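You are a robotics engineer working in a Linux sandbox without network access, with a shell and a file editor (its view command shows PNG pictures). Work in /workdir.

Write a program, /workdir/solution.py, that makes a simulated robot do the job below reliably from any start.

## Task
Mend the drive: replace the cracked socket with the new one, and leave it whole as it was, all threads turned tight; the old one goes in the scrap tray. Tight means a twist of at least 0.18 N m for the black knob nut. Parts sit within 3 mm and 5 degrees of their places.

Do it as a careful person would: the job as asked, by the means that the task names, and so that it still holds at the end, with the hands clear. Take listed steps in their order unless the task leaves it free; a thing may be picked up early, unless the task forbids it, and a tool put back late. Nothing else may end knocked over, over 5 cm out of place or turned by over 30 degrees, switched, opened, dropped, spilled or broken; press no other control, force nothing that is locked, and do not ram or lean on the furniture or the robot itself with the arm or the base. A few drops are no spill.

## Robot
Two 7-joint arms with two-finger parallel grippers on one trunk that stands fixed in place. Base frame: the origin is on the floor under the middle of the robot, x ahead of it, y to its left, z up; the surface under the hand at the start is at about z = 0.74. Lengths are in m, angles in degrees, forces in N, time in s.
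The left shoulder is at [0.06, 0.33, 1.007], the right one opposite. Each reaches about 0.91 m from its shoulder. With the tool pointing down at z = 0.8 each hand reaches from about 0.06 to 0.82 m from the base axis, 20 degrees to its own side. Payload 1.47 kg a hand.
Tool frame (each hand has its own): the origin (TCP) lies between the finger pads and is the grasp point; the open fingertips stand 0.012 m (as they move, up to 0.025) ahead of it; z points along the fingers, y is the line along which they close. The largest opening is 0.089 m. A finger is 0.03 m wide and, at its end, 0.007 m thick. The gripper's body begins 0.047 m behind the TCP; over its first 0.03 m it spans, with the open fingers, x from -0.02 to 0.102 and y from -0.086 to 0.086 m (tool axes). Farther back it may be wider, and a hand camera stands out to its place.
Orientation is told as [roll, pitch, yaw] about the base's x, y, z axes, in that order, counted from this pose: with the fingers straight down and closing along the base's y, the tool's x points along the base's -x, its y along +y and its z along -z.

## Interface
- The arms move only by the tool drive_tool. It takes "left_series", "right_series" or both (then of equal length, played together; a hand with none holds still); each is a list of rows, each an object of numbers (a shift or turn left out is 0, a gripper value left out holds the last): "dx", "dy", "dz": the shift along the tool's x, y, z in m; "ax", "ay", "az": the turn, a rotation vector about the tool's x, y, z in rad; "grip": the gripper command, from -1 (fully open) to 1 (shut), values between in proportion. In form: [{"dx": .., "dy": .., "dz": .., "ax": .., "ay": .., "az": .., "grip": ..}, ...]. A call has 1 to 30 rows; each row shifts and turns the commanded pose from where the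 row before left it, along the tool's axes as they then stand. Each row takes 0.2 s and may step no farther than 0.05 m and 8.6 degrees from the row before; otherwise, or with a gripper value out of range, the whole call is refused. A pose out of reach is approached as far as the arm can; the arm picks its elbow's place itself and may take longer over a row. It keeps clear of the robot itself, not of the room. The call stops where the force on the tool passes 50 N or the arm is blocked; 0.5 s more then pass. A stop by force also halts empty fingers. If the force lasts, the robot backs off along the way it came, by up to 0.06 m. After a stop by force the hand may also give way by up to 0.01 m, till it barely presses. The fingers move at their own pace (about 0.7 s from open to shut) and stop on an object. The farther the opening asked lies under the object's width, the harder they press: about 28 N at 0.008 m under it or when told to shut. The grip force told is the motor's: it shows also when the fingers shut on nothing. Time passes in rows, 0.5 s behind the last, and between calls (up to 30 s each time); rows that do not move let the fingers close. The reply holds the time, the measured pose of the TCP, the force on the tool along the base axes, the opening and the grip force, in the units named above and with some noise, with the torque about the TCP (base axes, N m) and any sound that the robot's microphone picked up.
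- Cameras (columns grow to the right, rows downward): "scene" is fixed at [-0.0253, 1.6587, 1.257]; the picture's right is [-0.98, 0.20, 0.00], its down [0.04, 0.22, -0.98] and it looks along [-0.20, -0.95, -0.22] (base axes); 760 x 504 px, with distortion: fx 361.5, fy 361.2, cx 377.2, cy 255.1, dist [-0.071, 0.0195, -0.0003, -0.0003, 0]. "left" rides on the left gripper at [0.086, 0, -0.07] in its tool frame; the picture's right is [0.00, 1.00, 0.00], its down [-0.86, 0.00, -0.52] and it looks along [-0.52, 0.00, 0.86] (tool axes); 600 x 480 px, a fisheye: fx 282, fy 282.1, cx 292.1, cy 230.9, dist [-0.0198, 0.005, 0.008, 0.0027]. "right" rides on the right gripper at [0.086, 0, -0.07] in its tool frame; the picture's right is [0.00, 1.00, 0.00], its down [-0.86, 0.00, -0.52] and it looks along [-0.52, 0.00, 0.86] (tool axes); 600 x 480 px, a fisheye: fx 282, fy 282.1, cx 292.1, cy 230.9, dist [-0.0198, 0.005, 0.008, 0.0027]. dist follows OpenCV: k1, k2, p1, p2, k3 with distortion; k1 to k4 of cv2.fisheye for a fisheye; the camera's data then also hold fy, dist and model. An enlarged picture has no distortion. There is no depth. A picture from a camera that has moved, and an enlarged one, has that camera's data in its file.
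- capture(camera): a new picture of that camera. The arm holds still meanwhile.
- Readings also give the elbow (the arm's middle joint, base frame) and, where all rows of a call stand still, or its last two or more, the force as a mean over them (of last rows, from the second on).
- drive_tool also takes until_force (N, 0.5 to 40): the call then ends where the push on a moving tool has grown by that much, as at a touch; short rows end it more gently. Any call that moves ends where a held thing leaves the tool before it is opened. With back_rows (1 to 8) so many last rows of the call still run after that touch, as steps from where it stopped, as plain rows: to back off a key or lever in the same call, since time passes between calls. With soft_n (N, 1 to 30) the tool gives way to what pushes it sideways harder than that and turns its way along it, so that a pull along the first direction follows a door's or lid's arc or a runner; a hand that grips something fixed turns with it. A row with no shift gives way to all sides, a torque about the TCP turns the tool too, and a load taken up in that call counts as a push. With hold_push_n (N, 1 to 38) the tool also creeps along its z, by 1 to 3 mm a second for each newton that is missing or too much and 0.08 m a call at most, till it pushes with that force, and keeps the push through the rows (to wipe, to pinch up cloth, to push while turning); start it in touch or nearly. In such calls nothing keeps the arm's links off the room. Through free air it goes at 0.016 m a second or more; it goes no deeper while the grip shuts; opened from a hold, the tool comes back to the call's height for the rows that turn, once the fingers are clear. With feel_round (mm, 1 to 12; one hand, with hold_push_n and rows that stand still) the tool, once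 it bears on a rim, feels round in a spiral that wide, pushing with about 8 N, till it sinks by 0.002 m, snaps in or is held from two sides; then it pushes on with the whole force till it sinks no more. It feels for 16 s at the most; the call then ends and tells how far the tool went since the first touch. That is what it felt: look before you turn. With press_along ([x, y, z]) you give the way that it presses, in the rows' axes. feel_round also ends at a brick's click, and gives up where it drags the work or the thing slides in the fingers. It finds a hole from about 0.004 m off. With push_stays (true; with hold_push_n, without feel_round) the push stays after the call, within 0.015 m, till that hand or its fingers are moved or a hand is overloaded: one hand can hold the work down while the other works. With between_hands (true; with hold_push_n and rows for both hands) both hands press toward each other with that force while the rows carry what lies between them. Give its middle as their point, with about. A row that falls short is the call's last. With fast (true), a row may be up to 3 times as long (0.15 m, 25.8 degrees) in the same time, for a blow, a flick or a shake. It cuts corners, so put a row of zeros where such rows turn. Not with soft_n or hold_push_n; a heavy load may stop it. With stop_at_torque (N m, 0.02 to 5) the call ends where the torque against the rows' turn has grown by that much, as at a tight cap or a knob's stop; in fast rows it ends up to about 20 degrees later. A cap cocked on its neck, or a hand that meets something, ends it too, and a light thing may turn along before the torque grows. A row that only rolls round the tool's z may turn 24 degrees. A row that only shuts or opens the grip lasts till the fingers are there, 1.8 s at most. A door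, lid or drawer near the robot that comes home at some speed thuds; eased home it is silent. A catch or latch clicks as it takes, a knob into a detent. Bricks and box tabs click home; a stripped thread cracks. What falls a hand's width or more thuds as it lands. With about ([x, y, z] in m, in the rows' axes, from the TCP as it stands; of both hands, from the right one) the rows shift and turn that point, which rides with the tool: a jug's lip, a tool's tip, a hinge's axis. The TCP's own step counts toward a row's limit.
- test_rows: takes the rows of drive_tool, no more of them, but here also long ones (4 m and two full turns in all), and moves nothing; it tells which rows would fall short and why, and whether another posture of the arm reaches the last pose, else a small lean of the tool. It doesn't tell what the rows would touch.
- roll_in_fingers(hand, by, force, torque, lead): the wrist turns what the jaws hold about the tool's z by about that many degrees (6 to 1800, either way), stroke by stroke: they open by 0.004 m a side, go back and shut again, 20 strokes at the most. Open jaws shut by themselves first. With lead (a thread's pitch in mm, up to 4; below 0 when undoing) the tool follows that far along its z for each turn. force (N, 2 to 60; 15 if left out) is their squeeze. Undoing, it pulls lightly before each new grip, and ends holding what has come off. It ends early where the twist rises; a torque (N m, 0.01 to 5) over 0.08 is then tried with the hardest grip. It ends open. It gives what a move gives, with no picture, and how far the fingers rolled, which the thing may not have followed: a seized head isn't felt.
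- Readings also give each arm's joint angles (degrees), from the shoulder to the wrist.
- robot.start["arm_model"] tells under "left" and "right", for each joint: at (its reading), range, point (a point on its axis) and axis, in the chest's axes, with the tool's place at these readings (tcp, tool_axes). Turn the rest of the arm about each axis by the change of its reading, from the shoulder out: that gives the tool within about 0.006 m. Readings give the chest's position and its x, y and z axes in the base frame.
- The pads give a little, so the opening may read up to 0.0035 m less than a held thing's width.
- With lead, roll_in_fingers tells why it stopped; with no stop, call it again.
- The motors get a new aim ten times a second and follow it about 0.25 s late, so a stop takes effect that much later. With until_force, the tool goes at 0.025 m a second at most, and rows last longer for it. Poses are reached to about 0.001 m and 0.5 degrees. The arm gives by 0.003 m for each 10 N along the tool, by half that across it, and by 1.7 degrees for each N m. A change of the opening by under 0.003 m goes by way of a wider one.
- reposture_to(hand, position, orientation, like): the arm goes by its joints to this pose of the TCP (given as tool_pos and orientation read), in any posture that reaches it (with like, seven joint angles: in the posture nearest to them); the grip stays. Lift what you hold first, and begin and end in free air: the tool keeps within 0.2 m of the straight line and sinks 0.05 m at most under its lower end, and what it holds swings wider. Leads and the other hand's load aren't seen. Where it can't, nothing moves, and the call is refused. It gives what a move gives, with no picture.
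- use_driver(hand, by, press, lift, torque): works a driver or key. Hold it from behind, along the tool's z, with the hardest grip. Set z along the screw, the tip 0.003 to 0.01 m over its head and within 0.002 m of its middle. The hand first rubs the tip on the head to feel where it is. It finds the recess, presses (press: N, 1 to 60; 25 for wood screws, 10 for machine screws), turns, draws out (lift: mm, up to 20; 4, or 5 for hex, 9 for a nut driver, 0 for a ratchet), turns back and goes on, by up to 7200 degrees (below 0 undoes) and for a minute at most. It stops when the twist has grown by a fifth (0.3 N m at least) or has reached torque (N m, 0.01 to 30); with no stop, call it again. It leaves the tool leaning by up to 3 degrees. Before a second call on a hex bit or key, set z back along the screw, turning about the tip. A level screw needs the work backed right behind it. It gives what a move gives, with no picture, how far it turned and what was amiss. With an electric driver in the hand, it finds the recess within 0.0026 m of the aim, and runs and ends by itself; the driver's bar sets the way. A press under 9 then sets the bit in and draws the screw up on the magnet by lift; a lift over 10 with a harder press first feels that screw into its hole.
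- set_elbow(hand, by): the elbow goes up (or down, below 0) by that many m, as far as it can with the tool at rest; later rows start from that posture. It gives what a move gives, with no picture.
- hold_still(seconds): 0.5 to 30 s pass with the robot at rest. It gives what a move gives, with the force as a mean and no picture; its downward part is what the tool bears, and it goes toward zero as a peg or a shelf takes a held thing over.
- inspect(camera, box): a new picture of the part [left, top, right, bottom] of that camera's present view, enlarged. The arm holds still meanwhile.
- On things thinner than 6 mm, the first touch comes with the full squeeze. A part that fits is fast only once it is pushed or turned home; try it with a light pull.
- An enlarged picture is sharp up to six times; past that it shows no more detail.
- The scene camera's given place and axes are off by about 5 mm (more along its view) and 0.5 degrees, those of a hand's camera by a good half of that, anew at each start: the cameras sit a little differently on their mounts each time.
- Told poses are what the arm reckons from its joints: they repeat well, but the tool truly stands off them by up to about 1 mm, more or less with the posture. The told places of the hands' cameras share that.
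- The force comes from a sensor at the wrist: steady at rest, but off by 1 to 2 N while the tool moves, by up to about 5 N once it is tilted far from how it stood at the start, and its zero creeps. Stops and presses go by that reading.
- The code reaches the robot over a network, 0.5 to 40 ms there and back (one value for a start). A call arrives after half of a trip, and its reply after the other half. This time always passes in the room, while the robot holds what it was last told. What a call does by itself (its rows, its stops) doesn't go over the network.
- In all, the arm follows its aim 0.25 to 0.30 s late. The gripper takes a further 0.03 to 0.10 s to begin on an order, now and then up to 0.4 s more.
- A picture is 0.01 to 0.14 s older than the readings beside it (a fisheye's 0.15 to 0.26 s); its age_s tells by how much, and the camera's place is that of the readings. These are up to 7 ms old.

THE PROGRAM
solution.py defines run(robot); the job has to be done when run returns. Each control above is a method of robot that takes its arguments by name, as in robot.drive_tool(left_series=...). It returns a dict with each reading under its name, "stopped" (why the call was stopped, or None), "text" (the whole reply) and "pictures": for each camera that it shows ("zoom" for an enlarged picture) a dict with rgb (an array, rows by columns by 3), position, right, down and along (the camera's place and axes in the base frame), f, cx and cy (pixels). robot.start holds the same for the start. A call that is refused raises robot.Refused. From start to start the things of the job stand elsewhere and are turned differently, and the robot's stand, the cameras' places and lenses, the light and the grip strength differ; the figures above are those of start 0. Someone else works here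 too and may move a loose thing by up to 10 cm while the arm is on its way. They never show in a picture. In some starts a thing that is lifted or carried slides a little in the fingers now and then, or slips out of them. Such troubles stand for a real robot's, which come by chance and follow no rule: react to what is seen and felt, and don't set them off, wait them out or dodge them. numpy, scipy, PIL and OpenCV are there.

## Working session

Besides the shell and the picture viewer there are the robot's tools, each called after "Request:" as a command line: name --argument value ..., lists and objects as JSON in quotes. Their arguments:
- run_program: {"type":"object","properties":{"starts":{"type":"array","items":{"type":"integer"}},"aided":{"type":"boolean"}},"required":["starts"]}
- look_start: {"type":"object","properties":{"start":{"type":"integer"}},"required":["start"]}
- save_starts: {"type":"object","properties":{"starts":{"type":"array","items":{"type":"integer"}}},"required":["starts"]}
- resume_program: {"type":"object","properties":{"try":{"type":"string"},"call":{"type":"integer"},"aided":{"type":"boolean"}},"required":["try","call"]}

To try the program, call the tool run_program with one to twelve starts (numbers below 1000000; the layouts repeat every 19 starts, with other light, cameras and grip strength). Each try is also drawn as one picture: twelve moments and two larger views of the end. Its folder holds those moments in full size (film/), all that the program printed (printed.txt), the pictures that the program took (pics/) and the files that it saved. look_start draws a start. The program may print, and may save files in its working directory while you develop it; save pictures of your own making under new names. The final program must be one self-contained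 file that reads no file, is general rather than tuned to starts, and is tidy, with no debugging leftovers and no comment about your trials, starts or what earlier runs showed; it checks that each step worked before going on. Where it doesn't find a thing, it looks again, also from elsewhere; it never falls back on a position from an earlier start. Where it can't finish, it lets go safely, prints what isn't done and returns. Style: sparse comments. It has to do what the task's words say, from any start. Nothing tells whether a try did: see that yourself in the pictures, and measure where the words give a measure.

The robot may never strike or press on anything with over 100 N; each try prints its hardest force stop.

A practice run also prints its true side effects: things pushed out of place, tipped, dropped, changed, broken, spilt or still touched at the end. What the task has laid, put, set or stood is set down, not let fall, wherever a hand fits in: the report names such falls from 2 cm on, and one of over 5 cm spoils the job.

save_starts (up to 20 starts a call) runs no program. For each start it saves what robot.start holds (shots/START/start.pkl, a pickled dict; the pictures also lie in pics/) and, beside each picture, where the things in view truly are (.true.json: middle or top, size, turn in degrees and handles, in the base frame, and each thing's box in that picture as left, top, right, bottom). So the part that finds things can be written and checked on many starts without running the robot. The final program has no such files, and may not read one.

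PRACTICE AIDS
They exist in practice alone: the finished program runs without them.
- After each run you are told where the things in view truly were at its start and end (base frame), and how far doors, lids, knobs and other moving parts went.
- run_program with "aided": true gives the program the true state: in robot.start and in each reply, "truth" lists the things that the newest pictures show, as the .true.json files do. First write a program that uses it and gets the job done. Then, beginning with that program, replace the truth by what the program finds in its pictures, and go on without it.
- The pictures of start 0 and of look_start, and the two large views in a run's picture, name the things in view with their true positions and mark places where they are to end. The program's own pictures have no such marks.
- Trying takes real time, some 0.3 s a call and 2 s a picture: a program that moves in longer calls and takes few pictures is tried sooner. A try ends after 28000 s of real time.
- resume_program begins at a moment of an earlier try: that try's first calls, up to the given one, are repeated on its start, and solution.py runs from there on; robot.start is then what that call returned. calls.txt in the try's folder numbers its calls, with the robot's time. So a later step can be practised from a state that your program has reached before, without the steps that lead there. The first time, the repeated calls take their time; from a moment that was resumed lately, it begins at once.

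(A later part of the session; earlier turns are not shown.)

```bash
            log('   c%d %s %s t%.0f n%d %s p%s o%s F%s M%s w%.1f q%s %s %s'%(CALLS[0],n[:5],sd[0],o['t'],len(k.get(sd+'_series',[])),{a:b for a,b in k.items() if not a.endswith('series') and n=='drive_tool'} or '',(g('tool_pos')*1e3).round(1),g('orientation'),g('mean force') if len(g('mean force')) else g('wrist_force'),g('moment'),g('grip_width')*1e3,g('joint angles').round().astype(int),o['stopped'] or '',' '.join(ex)[:200]))
            return o
        return f
def nm(b): return getattr(b,'name',b.tint)
_fit=fit;QUIET=[0]
def fit(views,doubts,others=(),*a,**k):
    b4=[b.T for b in doubts];_fit(views,doubts,others,*a,**k)
    if QUIET[0]: return
    log('  fit',[getattr(v,'n',0) for v in views],*['%s m%.2f %s d%s |'%(nm(b),b.match,hstr(b.T) if b.held else pstr(b.T),twist_between(T,b.T)*[1e3,1e3,1e3,57.3,57.3,57.3]) for b,T in zip(doubts,b4)],'mount %s'%(views[0].mount*[1e3,1e3,1e3,57.3,57.3,57.3]) if k.get('calibrate') else '')
    v=views[-1];bodies=list(doubts)+[b for b in others if b not in doubts]
    im=(255*(v.rgb/255)**0.7).astype('u1')
    for b,c in zip(doubts,[(255,0,0),(255,255,0),(0,255,255)]):
        for u in v.project(apply(b.world(v.tool),v.outline(b,bodies)[0])): cv2.circle(im,(int(u[0]*16),int(u[1]*16)),12,c,-1,cv2.LINE_AA,4)
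    cv2.imwrite('v%03d.jpg'%getattr(v,'n',0),im[::-1,::-1,::-1])
_find=find
def find(views,body,*a,**k):
    QUIET[0]+=1;t=time.time()
    try: r=_find(views,body,*a,**k)
    finally: QUIET[0]-=1
    log('  find',[getattr(v,'n',0) for v in views],nm(body),r,'m%.2f'%body.match,pstr(body.T),'%.1fs'%(time.time()-t));return r
_look=Arm.look
def look(self,*a,**k):
    v=_look(self,*a,**k);NV[0]+=1;v.n=NV[0]
    p=dict(v.picture);p['rgb']=cv2.imencode('.jpg',np.asarray(p['rgb'])[...,::-1],[1,97])[1].tobytes()
    pickle.dump(dict(p=p,tool=v.tool,width=self.width,mount=self.mount.copy()),open('v%03d.pk'%v.n,'wb'));return v
Arm.look=look
def traced(n):
    f=getattr(Job,n)
    def g(self,*a,**k):
        log('>',n,*[nm(x) if isinstance(x,Body) else x.side if isinstance(x,Arm) else 'lean %s'%x.lean if isinstance(x,Hold) else '' for x in a],'(real %.0f)'%(time.time()-T0))
        return f(self,*a,**k)
    setattr(Job,n,g)
for n in 'carry pick park scrap install let_go hunt unscrew thread push_home'.split():
    if hasattr(Job,n): traced(n)
_run=run
def run(robot):
    try: _run(Spy(robot))
    except Exception: log(traceback.format_exc());_print(traceback.format_exc()[-1500:])
    log('END real %.0f'%(time.time()-T0))
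E
cat > dev/build.sh <<'E'
cd /workdir; cat src/[a-z]_*.py > /tmp/clean.py; if [ "$1" = clean ]; then cp /tmp/clean.py solution.py; else cat /tmp/clean.py dev/hook.py $1 > solution.py; fi; python3 -c "import ast;ast.parse(open('solution.py').read())"; wc -l solution.py
E
cat > dev/t7.py <<'E'
exec(open('/workdir/dev/vis.py').read())
exec(open('/workdir/src/f_arm.py').read());exec(open('/workdir/src/g_job.py').read())
class R:
    Refused=KeyError
ims=[]
for i in map(int,sys.argv[1:]):
    V,L=shot(i);R.start=V[0].d;J=Job(R);t=time.time()
    V=[a.first_view() for a in J.arms];J.drive.T=L['drive frame'];J.main=J.arms[0]
    J.new.T=L['new socket'];J.loose=[J.new];find(V,J.tray,[J.drive],(.55,0),.5,least=.25);J.loose.append(J.tray)
    J.bench=BenchMap(V,J.bodies());out=[]
    def fake(arm,T):
        J.arms[0].readings.update({arm.side+'_tool_pos':T[:3,3],arm.side+'_orientation':Rotation.from_matrix(T[:3,:3]@DOWN).as_euler('xyz',degrees=True)})
    def go(p,places):
        for k in range(3):
            arm,h=J.plan(p,places);direct=arm is not None
            if not direct: arm,h=J.plan(p)
            if arm is None: out.append(p.name+' FAIL');return
            T=J.standing(p)@h.tool;fake(arm,T);p.seated=False;J.rebuild();p.T=inv(h.tool);arm.hold=h;J.loose=[b for b in J.loose if b is not p]
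            if direct and places: P=J.best_place(arm,p,h,places(p),places==J.seat_places)
            else: P=J.parking_place(arm,p,J.arms if not direct and (places==J.tray_places or arm is not J.main) else [arm])
            out.append('%s:%s l%d r%.0f>%.0f'%(p.name[:3],arm.side[0],h.lean,arm.roll(T),arm.roll(P@h.tool)));p.T=P
            if direct and places==J.seat_places: p.seated=True;J.rebuild()
            else:
                J.loose.append(p)
                cv2.polylines(im,[cv2.convexHull(np.c_[J.bench.cells(apply(P,p.shape.corners))[::-1]]*2)],True,(255,0,0))
            if direct: return
        out.append('LOOP')
    im=cv2.resize(np.dstack([J.bench.heights*900,J.bench.bare*120,J.bench.bare*0]).astype('u1'),None,fx=2,fy=2,interpolation=0)
    for b in J.bodies(): cv2.polylines(im,[cv2.convexHull(np.c_[J.bench.cells(apply(b.T,b.shape.corners))[::-1]]*2)],True,(255,255,255))
    try:
        for p in J.covers: go(p,None)
        go(J.old,J.tray_places)
        for p in [J.new]+J.covers[::-1]: go(p,J.seat_places)
    except Trouble as e: out.append(str(e))
    print(i,*out,'%.0fs'%(time.time()-t),sep=' | ',flush=True);ims.append(np.ascontiguousarray(im[::-1,::-1]))
show(ims,3,'/tmp/m%s.png'%sys.argv[1])
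E
export OMP_NUM_THREADS=1 OPENBLAS_NUM_THREADS=1; (python3 dev/t7.py 0 1 2 3 4 5 6 7 8 > /tmp/a.txt 2>&1 & python3 dev/t7.py 10 11 12 13 14 15 16 17 18 >/tmp/b.txt 2>&1; wait); cat /tmp/a.txt /tmp/b.txt
```

```text
0 | kno:l l0 r-111>-122 | kno:l l0 r-90>-96 | gua:l l0 r-77>-122 | spr:l l0 r-73>-105 | mot:l l0 r-82>-109 | kee:l l0 r17>26 | cra:l l0 r16>-10 | new:l l0 r50>16 | kee:l l0 r26>17 | mot:l l0 r-109>-82 | spr:l l0 r-105>-73 | gua:l l0 r-122>-77 | kno:l l0 r-51>90 | kno:l l0 r13>84 | 4s
1 | kno:l l0 r-107>-85 | kno:l l0 r-86>-73 | gua:l l0 r-120>-110 | spr:l l0 r-120>-112 | mot:l l0 r-124>-118 | kee:l l0 r-25>-9 | cra:l l0 r-27>3 | new:l l0 r90>-27 | kee:l l0 r-9>-25 | mot:l l0 r-118>-124 | spr:l l0 r-112>-120 | gua:l l0 r-110>-120 | kno:l l0 r17>94 | kno:l l0 r5>88 | 4s
2 | kno:l l0 r-95>-105 | kno:l l0 r-77>-69 | gua:l l0 r-63>-83 | spr:l l0 r-58>-42 | mot:l l0 r-67>-88 | kee:l l0 r31>-34 | cra:l l-7 r28>137 | new:l l0 r42>30 | kee:l l0 r-34>31 | mot:l l0 r-88>-67 | spr:l l0 r-42>-58 | gua:l l0 r-83>-63 | kno:l l0 r21>88 | kno:l l0 r-15>85 | 4s
3 | kno:l l0 r-111>-123 | kno:l l0 r-88>-77 | gua:l l0 r-77>-71 | spr:l l0 r-72>-48 | mot:l l0 r-81>-107 | kee:l l0 r19>46 | cra:l l0 r17>39 | cra:r l0 r-69>13 | new:l l0 r7>17 | kee:l l0 r46>19 | mot:l l0 r-107>-81 | spr:l l0 r-48>-72 | gua:l l0 r-71>-77 | kno:l l0 r13>92 | kno:l l0 r12>84 | 4s
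4 | kno:l l0 r-101>-112 | kno:l l0 r-80>-76 | gua:l l0 r-68>-79 | spr:l l0 r-62>-92 | mot:l l0 r-72>-106 | kee:l l0 r27>0 | cra:l l0 r25>18 | new:l l0 r-39>25 | kee:l l0 r0>27 | mot:l l0 r-106>-72 | spr:l l0 r-92>-62 | gua:l l0 r-79>-68 | kno:l l0 r-31>85 | kno:l l0 r-22>94 | 4s
5 | kno:l l0 r-91>-99 | kno:l l0 r-74>-65 | gua:l l0 r-59>-59 | spr:l l0 r-55>-39 | mot:l l0 r-63>-84 | kee:l l0 r34>3 | cra:l l0 r33>40 | cra:r l0 r-55>-11 | new:l l0 r128>33 | kee:l l0 r3>34 | mot:l l0 r-84>-63 | spr:l l0 r-39>-55 | gua:l l0 r-59>-59 | kno:l l0 r-20>91 | kno:l l0 r-9>89 | 4s
6 | kno:l l0 r-98>-106 | kno:l l7 r-38>-31 | gua:l l0 r-66>-48 | spr:l l0 r-62>-60 | mot:l l0 r-70>-31 | kee:l l0 r27>74 | cra:l l0 r26>56 | cra:r l-7 r-14>-142 | new:l l0 r-31>-154 | kee:l l0 r74>27 | mot:l l0 r-31>-70 | spr:l l0 r-60>-62 | gua:l l0 r-48>-66 | kno:l l-7 r15>-155 | kno:l l0 r-16>97 | 4s
7 | kno:l l0 r-74>-84 | kno:l l0 r-104>-92 | gua:l l0 r45>53 | spr:l l0 r43>35 | mot:l l0 r42>24 | kee:l l0 r-41>-21 | cra:l l-30 r-34>-153 | new:l l0 r91>-43 | kee:l l0 r-21>-41 | mot:l l0 r24>42 | spr:l l0 r35>43 | gua:l l0 r-127>-135 | kno:l l0 r-2>91 | kno:l l0 r6>91 | 4s
8 | kno:l l0 r-106>-116 | kno:l l0 r-95>-85 | gua:l l0 r-32>-45 | spr:l l0 r-27>-22 | mot:l l0 r-35>-63 | kee:l l0 r60>84 | cra:l l0 r59>17 | new:l l0 r-53>59 | kee:l l0 r84>60 | mot:l l0 r-63>-35 | spr:l l0 r-22>-27 | gua:l l0 r-45>-32 | kno:l l0 r5>85 | kno:l l0 r19>89 | 4s
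10 | kno:l l0 r-104>-114 | kno:l l0 r-83>-98 | gua:l l0 r-70>-131 | spr:l l0 r-65>-42 | mot:l l0 r-74>-99 | kee:l l0 r25>56 | cra:l l0 r23>-23 | new:l l7 r72>24 | kee:l l0 r56>25 | mot:l l0 r-99>-74 | spr:l l0 r-42>-65 | gua:l l0 r49>110 | kno:l l0 r-8>97 | kno:l l0 r21>91 | 4s
11 | kno:l l0 r-72>-78 | kno:l l22 r-67>-68 | gua:l l0 r-43>-35 | spr:l l0 r-38>-45 | mot:l l0 r-45>-94 | kee:l l0 r50>123 | cra:l l14 r53>20 | new:l l0 r-10>49 | kee:l l0 r123>50 | mot:l l0 r-94>-45 | spr:l l0 r-45>-38 | gua:l l0 r-35>-43 | kno:l l14 r-14>49 | kno:l l0 r12>93 | 4s
12 | kno:l l0 r-88>-68 | kno:l l0 r-111>-101 | gua:l l0 r-100>-115 | spr:l l0 r-98>-93 | mot:l l0 r-105>-131 | kee:l l0 r-5>-9 | cra:l l0 r-7>13 | cra:r l0 r-76>-9 | new:l l0 r-11>-9 | new:l l0 r-9>-9 | new:l l0 r-9>-9 | LOOP | kee:l l0 r-9>-5 | mot:l l0 r49>75 | spr:l l0 r-93>-98 | gua:l l0 r-115>-100 | kno:l l0 r-11>84 | kno:l l0 r22>92 | 4s
13 | kno:l l0 r-77>-56 | kno:l l0 r-103>-94 | gua:l l0 r-90>-88 | spr:l l0 r-87>-69 | mot:l l0 r-94>-113 | kee:l l0 r4>-97 | cra:l l0 r3>23 | cra:r l0 r-57>-8 | new:r l0 r-2>-7 | new:l l0 r-116>3 | kee:l l0 r-97>4 | mot:l l0 r-113>-94 | spr:l l0 r-69>-87 | gua:l l0 r-88>-90 | kno:l l0 r-4>92 | kno:l l0 r-11>88 | 4s
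14 | kno:l l0 r-106>-115 | kno:l l0 r-87>-79 | gua:l l0 r-74>-122 | spr:l l0 r-70>-54 | mot:l l0 r-77>-37 | kee:l l0 r21>43 | cra:l l0 r19>44 | cra:r l0 r-42>6 | new:l l0 r-20>19 | kee:l l0 r43>21 | mot:l l0 r-37>-77 | spr:l l0 r-54>-70 | gua:l l0 r-122>-74 | kno:l l0 r11>93 | kno:l l0 r20>89 | 4s
15 | kno:l l0 r-96>-74 | kno:l l0 r-76>-65 | gua:l l0 r-109>-120 | spr:l l0 r-108>-133 | mot:l l0 r-113>135 | kee:l l0 r-14>-66 | cra:l l-14 r-14>-129 | new:l l0 r12>-16 | kee:l l0 r-66>-14 | mot:l l0 r-45>67 | spr:l l0 r47>72 | gua:l l0 r-120>-109 | kno:l l0 r-20>89 | kno:l l0 r16>84 | 4s
16 | kno:l l0 r-95>-74 | kno:l l0 r-72>-61 | gua:l l0 r-106>-125 | spr:l l0 r-105>-135 | mot:l l0 r-111>-109 | kee:l l0 r-11>18 | cra:l l0 r-13>11 | cra:r l0 r-66>1 | new:l l0 r-32>-13 | kee:l l0 r18>-11 | mot:l l0 r-109>-111 | spr:l l0 r45>75 | gua:l l0 r-125>-106 | kno:l l0 r-16>93 | kno:l l0 r16>85 | 4s
17 | kno:l l0 r-107>-110 | kno:l l14 r-68>-80 | gua:l l0 r5>18 | spr:l l0 r9>26 | mot:l l0 r5>19 | kee:l l0 r94>74 | cra:l l0 r95>124 | cra:r l7 r59>8 | new:r l0 r-99>-106 | new:l l0 r-38>95 | kee:l l0 r74>94 | mot:l l0 r19>5 | spr:l l0 r26>9 | gua:l l0 r18>5 | kno:l l7 r16>43 | kno:l l0 r25>88 | 4s
18 | kno:l l0 r-93>-72 | kno:l l0 r-75>-65 | gua:l l0 r-107>-115 | spr:l l0 r-106>-120 | mot:l l0 r-111>-134 | kee:l l0 r-13>-44 | cra:l l0 r-14>12 | new:l l7 r0>-5 | new:l l0 r-94>-14 | kee:l l0 r-44>-13 | mot:l l0 r46>69 | spr:l l0 r-120>-106 | gua:l l0 r-115>-107 | kno:l l0 r-20>90 | kno:l l0 r18>87 | 4s
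```

```bash
cd /workdir && ls && wc -l src/* && cat dev/build.sh && cat src/a_head.py src/b_solid.py
```

```text
dev
pics
runs
shots
solution.py
src
start0
   93 src/a_head.py
  136 src/b_solid.py
   59 src/c_parts.py
  198 src/d_view.py
  105 src/e_find.py
  177 src/f_arm.py
  522 src/g_job.py
 1290 total
cd /workdir; cat src/[a-z]_*.py > /tmp/clean.py; if [ "$1" = clean ]; then cp /tmp/clean.py solution.py; else cat /tmp/clean.py dev/hook.py $1 > solution.py; fi; python3 -c "import ast;ast.parse(open('solution.py').read())"; wc -l solution.py
"""Mend the carriage drive: strip it, swap the cracked socket, and build it up again.

Poses are 4x4 matrices in metres. Shapes are given in millimetres, each part in its own frame.
"""
import time
from collections import namedtuple
from functools import cached_property, lru_cache
from itertools import product

import cv2
import numpy as np
from scipy.spatial.transform import Rotation

MM = 0.001
UP = np.array([0.0, 0.0, 1.0])
DOWN = np.diag([-1.0, 1.0, -1.0])
BENCH = 0.74


class Trouble(Exception):
    """A step that did not work out."""


def unit(vectors):
    return vectors / (np.linalg.norm(vectors, axis=-1, keepdims=True) + 1e-12)


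def ramp(values, zero, one):
    return np.clip((values - zero) / (one - zero), 0, 1)


def turn(axis, degrees):
    axis = np.eye(3)["xyz".index(axis)] if isinstance(axis, str) else np.asarray(axis, float)
    return Rotation.from_rotvec(axis * np.radians(degrees)).as_matrix()


def pose(position=(0, 0, 0), rotation=np.eye(3)):
    T = np.eye(4)
    T[:3, :3], T[:3, 3] = rotation, position
    return T


def flat(x, y, z, yaw=0.0):
    return pose((x, y, z), turn("z", yaw))


def inv(T):
    return pose(-T[:3, :3].T @ T[:3, 3], T[:3, :3].T)


def apply(T, points):
    return np.asarray(points) @ T[:3, :3].T + T[:3, 3]


def shifted(T, shift):
    return pose(T[:3, 3] + shift, T[:3, :3])


def raised(T, height):
    return shifted(T, UP * height)


def nudged(T, twist):
    """T shifted and turned about its own origin, along the axes of its parent frame."""
    return pose(T[:3, 3] + twist[:3], Rotation.from_rotvec(twist[3:]).as_matrix() @ T[:3, :3])


def twist_between(A, B):
    return np.r_[B[:3, 3] - A[:3, 3], Rotation.from_matrix(B[:3, :3] @ A[:3, :3].T).as_rotvec()]


def apart(A, B):
    """Distance in metres and angle in degrees between two poses."""
    twist = twist_between(A, B)
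    return np.linalg.norm(twist[:3]), np.degrees(np.linalg.norm(twist[3:]))


def yaw_of(T):
    return np.degrees(np.arctan2(T[1, 0] - T[0, 1], T[0, 0] + T[1, 1]))


def tilt_of(T):
    return np.degrees(np.arccos(np.clip(T[2, 2], -1, 1)))


def levelled(T):
    return flat(*T[:3, 3], yaw_of(T))


def spread(shift_mm, turn_degrees):
    return np.r_[np.broadcast_to(shift_mm, 3) * MM, np.radians(np.broadcast_to(turn_degrees, 3))]


# ---------------------------------------------------------------- shapes

class Solid:
    """A convex piece spanned by two rings of corners."""

    def __init__(self, low, high, smooth=False, drawn=True):
        low, high = np.asarray(low, float) * MM, np.asarray(high, float) * MM
        self.low, self.high, self.smooth, self.drawn = low, high, smooth, drawn
        self.corners = np.vstack([low, high])
        self.centre = self.corners.mean(0)
        self.radius = np.linalg.norm(self.corners - self.centre, axis=1).max()
        sides = np.cross(np.roll(high, -1, 0) - low, high - np.roll(low, -1, 0))
        caps = [np.cross(ring - ring.mean(0), np.roll(ring, -1, 0) - ring.mean(0)).sum(0) for ring in (low, high)]
        normals = unit(np.vstack([sides, caps]))
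        anchors = np.vstack([low, low[:1], high[:1]])
        self.normals = normals * np.sign(((anchors - self.centre) * normals).sum(1))[:, None]
        self.offsets = (anchors * self.normals).sum(1)

    def moved(self, T):
        return Solid(apply(T, self.low) / MM, apply(T, self.high) / MM, self.smooth, self.drawn)

    def edges(self):
        """Each edge as (start, end, normal on one side, normal on the other, whether it is a crease)."""
        n = len(self.low)
        for i in range(n):
            j = (i + 1) % n
            yield self.low[i], self.low[j], self.normals[i], self.normals[n], True
            yield self.high[i], self.high[j], self.normals[i], self.normals[n + 1], True
            yield self.low[j], self.high[j], self.normals[i], self.normals[j], not self.smooth

    def skin(self):
        """Points along the edges, under a centimetre apart."""
        return np.vstack([np.linspace(a, b, 1 + int(np.linalg.norm(b - a) / 0.008), endpoint=False)
                          for a, b, *_ in self.edges()] + [self.corners])

    def distance(self, points):
        return (points @ self.normals.T - self.offsets).max(-1)

    def hides(self, points, eye):
        """Which of the points lie behind this solid as seen from the eye."""
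        rays, towards = eye - points, eye - self.centre
        near = np.flatnonzero((rays @ towards) ** 2 > (rays ** 2).sum(1) * (towards @ towards - self.radius ** 2))
        room = self.offsets - 0.15 * MM - points[near] @ self.normals.T
        rate = rays[near] @ self.normals.T
        reach = room / np.where(np.abs(rate) < 1e-12, 1e-12, rate)
        enter = np.where(rate <= -1e-12, reach, 0).max(1, initial=0)
        leave = np.where(rate > -1e-12, reach, 1).min(1, initial=1)
        hidden = np.zeros(len(points), bool)
        hidden[near] = enter < leave
        return hidden


def level(outline, z):
    return np.c_[outline, np.full(len(outline), float(z))]


def rectangle(x0, x1, y0, y1):
    return np.array([(x0, y0), (x1, y0), (x1, y1), (x0, y1)], float)


def circle(x, y, radius, sides=32, phase=0.0):
    angles = np.radians(phase) + np.arange(sides) * 2 * np.pi / sides
    return np.c_[x + radius * np.cos(angles), y + radius * np.sin(angles)]


def prism(outline, z0, z1, **kind):
    return Solid(level(outline, z0), level(outline, z1), **kind)


def box(x0, x1, y0, y1, z0, z1, **kind):
    return prism(rectangle(x0, x1, y0, y1), z0, z1, **kind)


def rod(x, y, radius, z0, z1):
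    return prism(circle(x, y, radius, 32 if radius > 6 else 16), z0, z1, smooth=True)


class Shape:
    """Solids, plus outlines marked on their top faces, with sample points along all that shows as an edge."""

    def __init__(self, solids, marks=(), spacing=2.0):
        self.solids, self.marks, self.spacing = solids, marks, spacing
        self.corners = np.vstack([solid.corners for solid in solids])
        self.middle = (self.corners.min(0) + self.corners.max(0)) / 2
        self.radius = np.linalg.norm(self.corners - self.middle, axis=1).max()
        edges = [edge for solid in solids if solid.drawn for edge in solid.edges()]
        edges += [(a * MM, b * MM, UP, UP, True) for ring in marks for a, b in zip(ring, np.roll(ring, -1, 0))]
        if not edges:
            return
        starts, ends, first, second, crease = map(np.array, zip(*edges))
        counts = np.maximum(1, np.round(np.linalg.norm(ends - starts, axis=1) / (spacing * MM))).astype(int)
        which = np.repeat(np.arange(len(edges)), counts)
        along = np.concatenate([(np.arange(count) + 0.5) / count for count in counts])
        points = starts[which] + (ends - starts)[which] * along[:, None]
        first, second = first[which], second[which]
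        keep = (first == second).all(1) | ((self.distance(points + 0.3 * MM * (first - 0.3 * second)) > 0)
                                           & (self.distance(points + 0.3 * MM * (second - 0.3 * first)) > 0))
        self.points, self.first, self.second = points[keep], first[keep], second[keep]
        self.tangents, self.crease = unit(ends - starts)[which][keep], crease[which][keep]

    @cached_property
    def skin(self):
        points = np.vstack([solid.skin() for solid in self.solids])
        return points[np.unique(np.round(points / 0.003), axis=0, return_index=True)[1]]

    def distance(self, points):
        return np.min([solid.distance(points) for solid in self.solids], axis=0)

    def facing(self, eye):
        """Indices of the samples that show as edges from the eye, if nothing is in the way."""
        first = ((eye - self.points) * self.first).sum(1) > 0
        second = ((eye - self.points) * self.second).sum(1) > 0
        return np.flatnonzero(np.where(self.crease, first | second, first != second))

    def resting(self, rotation):
        """The pose in which the shape, so turned, stands on z = 0."""
        return pose(-UP * (self.corners @ rotation.T)[:, 2].min(), rotation)


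def joined(placed):
    """One shape made of several (shape, pose) pairs."""
    solids = [solid.moved(T) for shape, T in placed for solid in shape.solids]
    marks = [apply(T, ring * MM) / MM for shape, T in placed for ring in shape.marks]
    return Shape(solids, marks, 2.5)


def gap(first, first_pose, second, second_pose):
    """Roughly how far apart two shapes are; below zero they overlap."""
    relative = inv(first_pose) @ second_pose
    apart_by = np.linalg.norm(apply(relative, second.middle) - first.middle) - first.radius - second.radius
    if apart_by > 0.02:
        return apart_by
    return min(first.distance(apply(relative, second.skin)).min(),
               second.distance(apply(inv(relative), first.skin)).min())
```

```bash
cd /workdir && cat src/c_parts.py src/d_view.py
```

```text
def frame_shape():
    solids = [box(-126.9, 126.9, -68, 54, 0, 12), box(-6.9, 77.9, -35.7, 35.7, 72.4, 75.8),
              box(43.1, 61.9, -58.1, -38.1, 12, 117), box(44, 62.5, -58.5, -37.5, 117.1, 122, drawn=False),
              box(29.5, 66.5, -14.5, 14.5, 75.8, 81, drawn=False)]
    marks = [level(rectangle(-92.5, -22.3, -60.2, -44.1), 12), level(circle(-42.2, 0, 29), 20)]
    for side in (1, -1):
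        solids += [box(-5, 77.8, side * 32.1, side * 35.7, 12, 72.4),
                   rod(48, side * 25, 6.5, 75.8, 96), rod(48, side * 25, 3, 96, 112.7),
                   prism(circle(side * 105, 0, 9, 6, 90), 12, 117.9), rod(side * 105, 0, 2.95, 117.9, 129.9)]
        marks += [level(circle(x, side * 46.1, 4.4, 12), 12.8) for x in (12.9, 93)]
    return Shape(solids, marks, 2.5)


def socket_shape():
    solids = [box(3.6, 33.4, -10.8, 10.8, 0, 19.5), rod(-25.5, 0, 8, 0, 23.55), box(-20, 3.6, -4.8, 4.8, 0, 11)]
    return Shape(solids, [level(circle(-25.5, 0, 5.7, 24), 23.55)], 1.5)


def keeper_shape():
    return Shape([box(-10.95, 10.95, -33.95, 33.95, 0, 20)], [level(circle(0, y, 3.65, 16), 20) for y in (25, -25)], 1.5)


def motor_shape():
    solids = [rod(0, 0, 24, 0, 79), rod(0, 0, 26.1, 79, 105.05), box(20, 55.6, -9.8, 9.8, 88.5, 104.8),
              box(36.05, 54, -56.9, -9.8, 103, 104.75), box(36.1, 38, -56.85, -39.1, 104.75, 116.75),
              rod(0, 0, 7.25, 112, 113), rod(0, 0, 5.6, 113, 126.25), rod(0, 0, 7.25, 126.25, 127.25),
              rod(46, 0, 3.5, 73, 88.5), box(-30, -23, -6, 6, 30, 42, drawn=False)]
    return Shape(solids, [level(circle(x, y, 4.15, 12), 106.5) for x, y in ((18, 4), (-15, -9), (-18, 7))])


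def spring_shape():
    coil = circle(0, 6.8, 5.75, 12)
    solids = [box(side * 23.55, side * 30.45, -6.8, 6.8, 0, 13.65) for side in (1, -1)]
    solids.append(Solid(np.c_[np.full(12, -23.55), coil], np.c_[np.full(12, 23.55), coil], drawn=False))
    return Shape(solids, spacing=1.0)


def guard_shape():
    solids = [box(-67.9, 67.9, -18.3, 18.3, 0, 28.6)]
    solids += [box(side * 67.9, side * 118, -13.85, 13.85, 1, 5.8) for side in (1, -1)]
    return Shape(solids, [level(circle(x, 0, 3.65, 16), 5.8) for x in (105, -105)], 2.5)


def nut_shape():
    lobe = np.array([(11.5, -3.5), (14.95, -1.5), (14.95, 1.5), (11.5, 3.5)])
    solids = [prism(np.vstack([lobe, -lobe]) @ turn("z", angle)[:2, :2], 7, 20) for angle in (0, 45, 90, 135)]
    solids += [prism(circle(0, 0, 12, 16), 7, 20, drawn=False), prism(circle(0, 0, 7, 12), 0, 7, drawn=False)]
    return Shape(solids, [level(circle(0, 0, 3.35, 16), 20)], 1.2)


def tray_shape():
    low, high = rectangle(-66, 66, -51, 51), rectangle(-70, 70, -55, 55)
    solids = [prism(low, 0, 4)]
    for side in ([0, 1], [1, 2], [2, 3], [3, 0]):
        rings = [np.vstack([ring[side], (ring - 2.5 * np.sign(ring))[side[::-1]]]) for ring in (low, high)]
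        solids.append(Solid(level(rings[0], 0), level(rings[1], 25)))
    return Shape(solids, spacing=4)


# ---------------------------------------------------------------- pictures

def tip_reach(width):
    """How far the fingertips stand ahead of the TCP at an opening."""
    return np.sqrt(0.055 ** 2 - ((width - 0.017) / 2) ** 2) - 0.0298


@lru_cache(None)
def hand_shape(opening_mm, with_camera=False):
    half, tip = opening_mm / 2, tip_reach(opening_mm * MM) / MM
    solids = [box(-20, 20, -50, 50, -77, -47, drawn=False), box(-38, 38, -52, 52, -260, -66, drawn=False)]
    if with_camera:
        solids.append(box(20, 108, -35, 35, -120, -47, drawn=False))
    for side in (1, -1):
        def ring(inner, outer, z, x=15.5):
            return level(rectangle(-x, x, side * inner, side * outer), z)
        solids += [Solid(ring(half, half + 7.5, tip), ring(half, half + 7.5, tip - 16), drawn=False),
                   Solid(ring(half, half + 12, tip - 15), ring(half, half + 12, tip - 33), drawn=False),
                   Solid(ring(half, half + 22, tip - 30, 19), ring(half, half + 26, tip - 45, 19), drawn=False),
                   Solid(ring(half, half + 26, tip - 45, 19), ring(12, 52 + half * 0.75, -62, 20), drawn=False)]
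    return Shape(solids)


def sample(image, pixels):
    pixels = np.asarray(pixels, np.float32)
    count = pixels.size // 2
    padded = np.zeros((count // 1024 * 1024 + 1024, 2), np.float32)
    padded[:count] = pixels.reshape(-1, 2)
    values = cv2.remap(image, padded.reshape(-1, 1024, 2), None, cv2.INTER_LINEAR, borderMode=cv2.BORDER_REPLICATE)
    return values.reshape(-1, *image.shape[2:])[:count].reshape(*pixels.shape[:-1], *image.shape[2:])


class View:
    """One picture from a hand camera, with the tool's pose and opening at that moment."""

    def __init__(self, picture, tool, width, mount):
        self.picture, self.tool, self.mount = picture, tool, mount
        self.hand = hand_shape(round(width / MM))
        axes = np.array([picture["right"], picture["down"], picture["along"]]).T
        self.told = inv(tool) @ pose(picture["position"], Rotation.from_matrix(axes).as_matrix())
        self.rgb = np.asarray(picture["rgb"], np.float32)
        self.tone = cv2.GaussianBlur(np.sqrt(self.rgb + 6) * 16, (0, 0), 0.8)

    @property
    def camera(self):
        return self.tool @ nudged(self.told, self.mount)

    def pixels(self, seen):
        """Pixels of points given in the camera's own axes."""
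        p = self.picture
        if p.get("model") == "fisheye":
            off = np.hypot(seen[..., 0], seen[..., 1]) + 1e-12
            angle = np.arctan2(off, seen[..., 2])
            bent = angle * np.polyval([*p["dist"][::-1], 1], np.minimum(angle, 1.4) ** 2)
            plane = seen[..., :2] * (bent / off)[..., None]
        else:
            plane = seen[..., :2] / np.maximum(seen[..., 2:], 1e-4)
        return plane * [p["f"], p.get("fy", p["f"])] + [p["cx"], p["cy"]]

    def project(self, points):
        return self.pixels(apply(inv(self.camera), points))

    def scale(self, points):
        """Pixels to the millimetre at these points."""
        return self.picture["f"] * MM / np.linalg.norm(points - self.camera[:3, 3], axis=-1).mean()

    def covers(self, pixels, margin=3):
        p, (height, width) = self.picture, self.rgb.shape[:2]
        inside = ((pixels >= margin) & (pixels < np.array([width, height]) - margin - 1)).all(-1)
        if p.get("model") == "fisheye":
            inside &= np.linalg.norm(pixels - [p["cx"], p["cy"]], axis=-1) < 1.04 * p["f"]
        return inside

    def shows(self, points, bodies=()):
        """Which of the points are in the picture, with neither the hand nor one of the bodies in the way."""
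        index, eye = np.flatnonzero(self.covers(self.project(points))), self.camera[:3, 3]
        for shape, T in [(self.hand, self.tool)] + [(body.shape, body.world(self.tool)) for body in bodies]:
            local, local_eye = apply(inv(T), points[index]), apply(inv(T), eye)
            index = index[~np.any([solid.hides(local, local_eye) for solid in shape.solids], axis=0)]
        return np.isin(np.arange(len(points)), index)

    def outline(self, body, bodies):
        """The body's visible edge samples, in its own frame: points and tangents."""
        T, shape = body.world(self.tool), body.shape
        index = shape.facing(apply(inv(T), self.camera[:3, 3]))
        index = index[self.shows(apply(T, shape.points[index]), bodies)]
        return shape.points[index], shape.tangents[index]

    def strokes(self, points, tangents):
        """Pixels of edge samples, their directions there, and their weights: foreshortened edges count less."""
        pixels = self.project(points)
        along = self.project(points + tangents * 0.1 * MM) - pixels
        return pixels, unit(along), np.minimum(1, np.linalg.norm(along, axis=-1) * 10 / self.scale(points))

    def edges_near(self, pixels, along, reach):
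        """For each pixel, the offsets across its direction of the strongest edges there (inf for none)."""
        steps = np.arange(-reach - 2, reach + 2.01, 0.5)
        line = pixels[:, None] + across(along)[:, None] * steps[:, None]
        strips = [sample(self.tone, line + along[:, None] * shift) for shift in (-2, 0, 2)]
        slope = sum(strip[:, 2:] - strip[:, :-2] for strip in strips) / 3
        strength = np.linalg.norm(slope, axis=2)
        sideways = np.linalg.norm(strips[2] - strips[0], axis=2)[:, 1:-1] / 4
        before, here, after = strength[:, :-2], strength[:, 1:-1], strength[:, 2:]
        peak = (here > before) & (here >= after) & (here > 3.0) & (sideways[:, 1:-1] < 0.4 * here)
        peak &= here > 0.3 * cv2.dilate(here, np.ones((1, 13)))
        offsets = steps[2:-2] + 0.25 * (before - after) / np.minimum(before - 2 * here + after, -1e-6)
        best = np.argsort(np.where(peak, -here, 0), axis=1)[:, :4]
        return np.where(np.take_along_axis(peak, best, 1), np.take_along_axis(offsets, best, 1), np.inf)

    @cached_property
    def grain(self):
        """Where edges run and which way, as a vector at twice their angle."""
        dx, dy = (cv2.Sobel(self.tone, cv2.CV_32F, 1 - k, k) / 8 for k in (0, 1))
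        xx, yy, xy = (dx * dx).sum(2), (dy * dy).sum(2), (dx * dy).sum(2)
        return np.dstack([yy - xx, -2 * xy]) / (xx + yy + 60)[..., None]

    @cached_property
    def tints(self):
        """How much each pixel looks like each kind of thing, judged against the green bench."""
        red, green, blue = np.log(cv2.GaussianBlur(self.rgb, (0, 0), 1.0) + 4).transpose(2, 0, 1)
        hues = np.dstack([green - (red + blue) / 2, red - blue, (red + green + blue) / 3])
        plain = hues[(np.abs(hues[..., 1]) < 0.4) & (hues[..., 2] > 3.8)]
        bench = np.median(plain[plain[:, 0] > np.percentile(plain[:, 0], 93) - 0.07], 0)
        greener, warmer, brighter = (hues - bench).transpose(2, 0, 1).astype(np.float32)
        off = np.hypot(np.maximum(-greener / 0.09, greener / 0.2), warmer / 0.3)
        other = np.maximum(ramp(off, 0.75, 1.15), ramp(brighter, -1.0, -1.4))
        reddish = ramp(greener, -0.22, -0.32) * ramp(warmer, 0.2, 0.4)
        orange = ramp(warmer, 0.6, 0.9) * ramp(greener, -0.4, -0.3)
        return {"other": other, "red": reddish, "orange": orange, "dull": other * (1 - np.maximum(reddish, orange)),
                "dark": ramp(brighter, -0.4, -0.8) * other, "blue": ramp(warmer, -0.4, -0.7)}


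def across(along):
    return np.stack([-along[..., 1], along[..., 0]], -1)


class Body:
    """A shape at a pose T, in the base frame or, while it is held, in the tool frame."""

    def __init__(self, shape, T, tint="dull", fold=1):
        self.shape, self.T, self.tint, self.fold = shape, T, tint, fold
        self.held, self.match = False, 0.0

    def world(self, tool):
        return tool @ self.T if self.held else self.T


def fit(views, doubts, others=(), reaches=(4.0, 2.0, 1.0), calibrate=False):
    """Move bodies, and if asked the camera's mount, until their edges lie on those in the pictures.

    doubts tells for each body how far it may be off. Each reach is the search distance of one round,
    in millimetres. Afterwards a body's match tells what share of its visible edges was found.
    """
    free, mount = list(doubts), views[0].mount
    bodies = free + [body for body in others if body not in doubts]
    stiffness = np.concatenate([*doubts.values(), spread(4, 0.5) * (1 if calibrate else 1e-4)]) ** -2.0
    priors, first_mount = [body.T for body in free], mount.copy()
    for reach in reaches:
        groups = []
        for view, (k, body) in product(views, enumerate(free)):
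            points, tangents = view.outline(body, bodies)
            if len(points) >= 5:
                T = body.world(view.tool)
                pixels, along, weights = view.strokes(apply(T, points), tangents @ T[:3, :3].T)
                scale, normals = view.scale(apply(T, points)), across(along)
                span = max(2.0, reach * scale)
                found = view.edges_near(pixels, along, np.ceil(span)) + (pixels * normals).sum(1)[:, None]
                groups.append((view, k, points, normals, weights, found, span, scale))
        for width in (1.6, 1.1, 0.8, 0.65, 0.55, 0.55):
            errors = np.concatenate([*map(twist_between, priors, [body.T for body in free]), mount - first_mount])
            H, g = np.diag(stiffness), -errors * stiffness
            tally = np.zeros((len(free), 2))
            for view, k, points, normals, weights, found, span, scale in groups:
                body, camera, axes = free[k], view.camera, view.tool[:3, :3]
                T = body.world(view.tool)
                world = apply(T, points)
                seen = apply(inv(camera), world)
                pixels = view.pixels(seen)
                misses = np.clip(found - (pixels * normals).sum(1)[:, None], -1e3, 1e3)
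                miss = misses[np.arange(len(misses)), np.abs(misses).argmin(1)]
                tally[k] += weights @ (np.abs(miss) < max(1.0, 0.45 * scale)), weights.sum()
                trust = weights * np.maximum(0, 1 - (miss / max(1.5, width * span)) ** 2) ** 2 / max(3, 2 * scale) ** 2
                slope = np.stack([((view.pixels(seen + step) - pixels) * normals).sum(1) / 1e-6
                                  for step in np.eye(3) * 1e-6], 1) @ camera[:3, :3].T
                J = np.zeros((len(miss), len(stiffness)))
                J[:, 6 * k:6 * k + 6] = np.hstack([part @ axes if body.held else part
                                                   for part in (slope, np.cross(world - T[:3, 3], slope))])
                J[:, -6:] = -np.hstack([slope @ axes, np.cross(world - camera[:3, 3], slope) @ axes])
                H += J.T @ (J * trust[:, None])
                g += J.T @ (miss * trust)
            step = np.linalg.solve(H, g)
            for k, body in enumerate(free):
                body.T = nudged(body.T, step[6 * k:6 * k + 6])
                body.match = tally[k, 0] / max(tally[k, 1], 25)
            if calibrate:
                mount += step[-6:]
```

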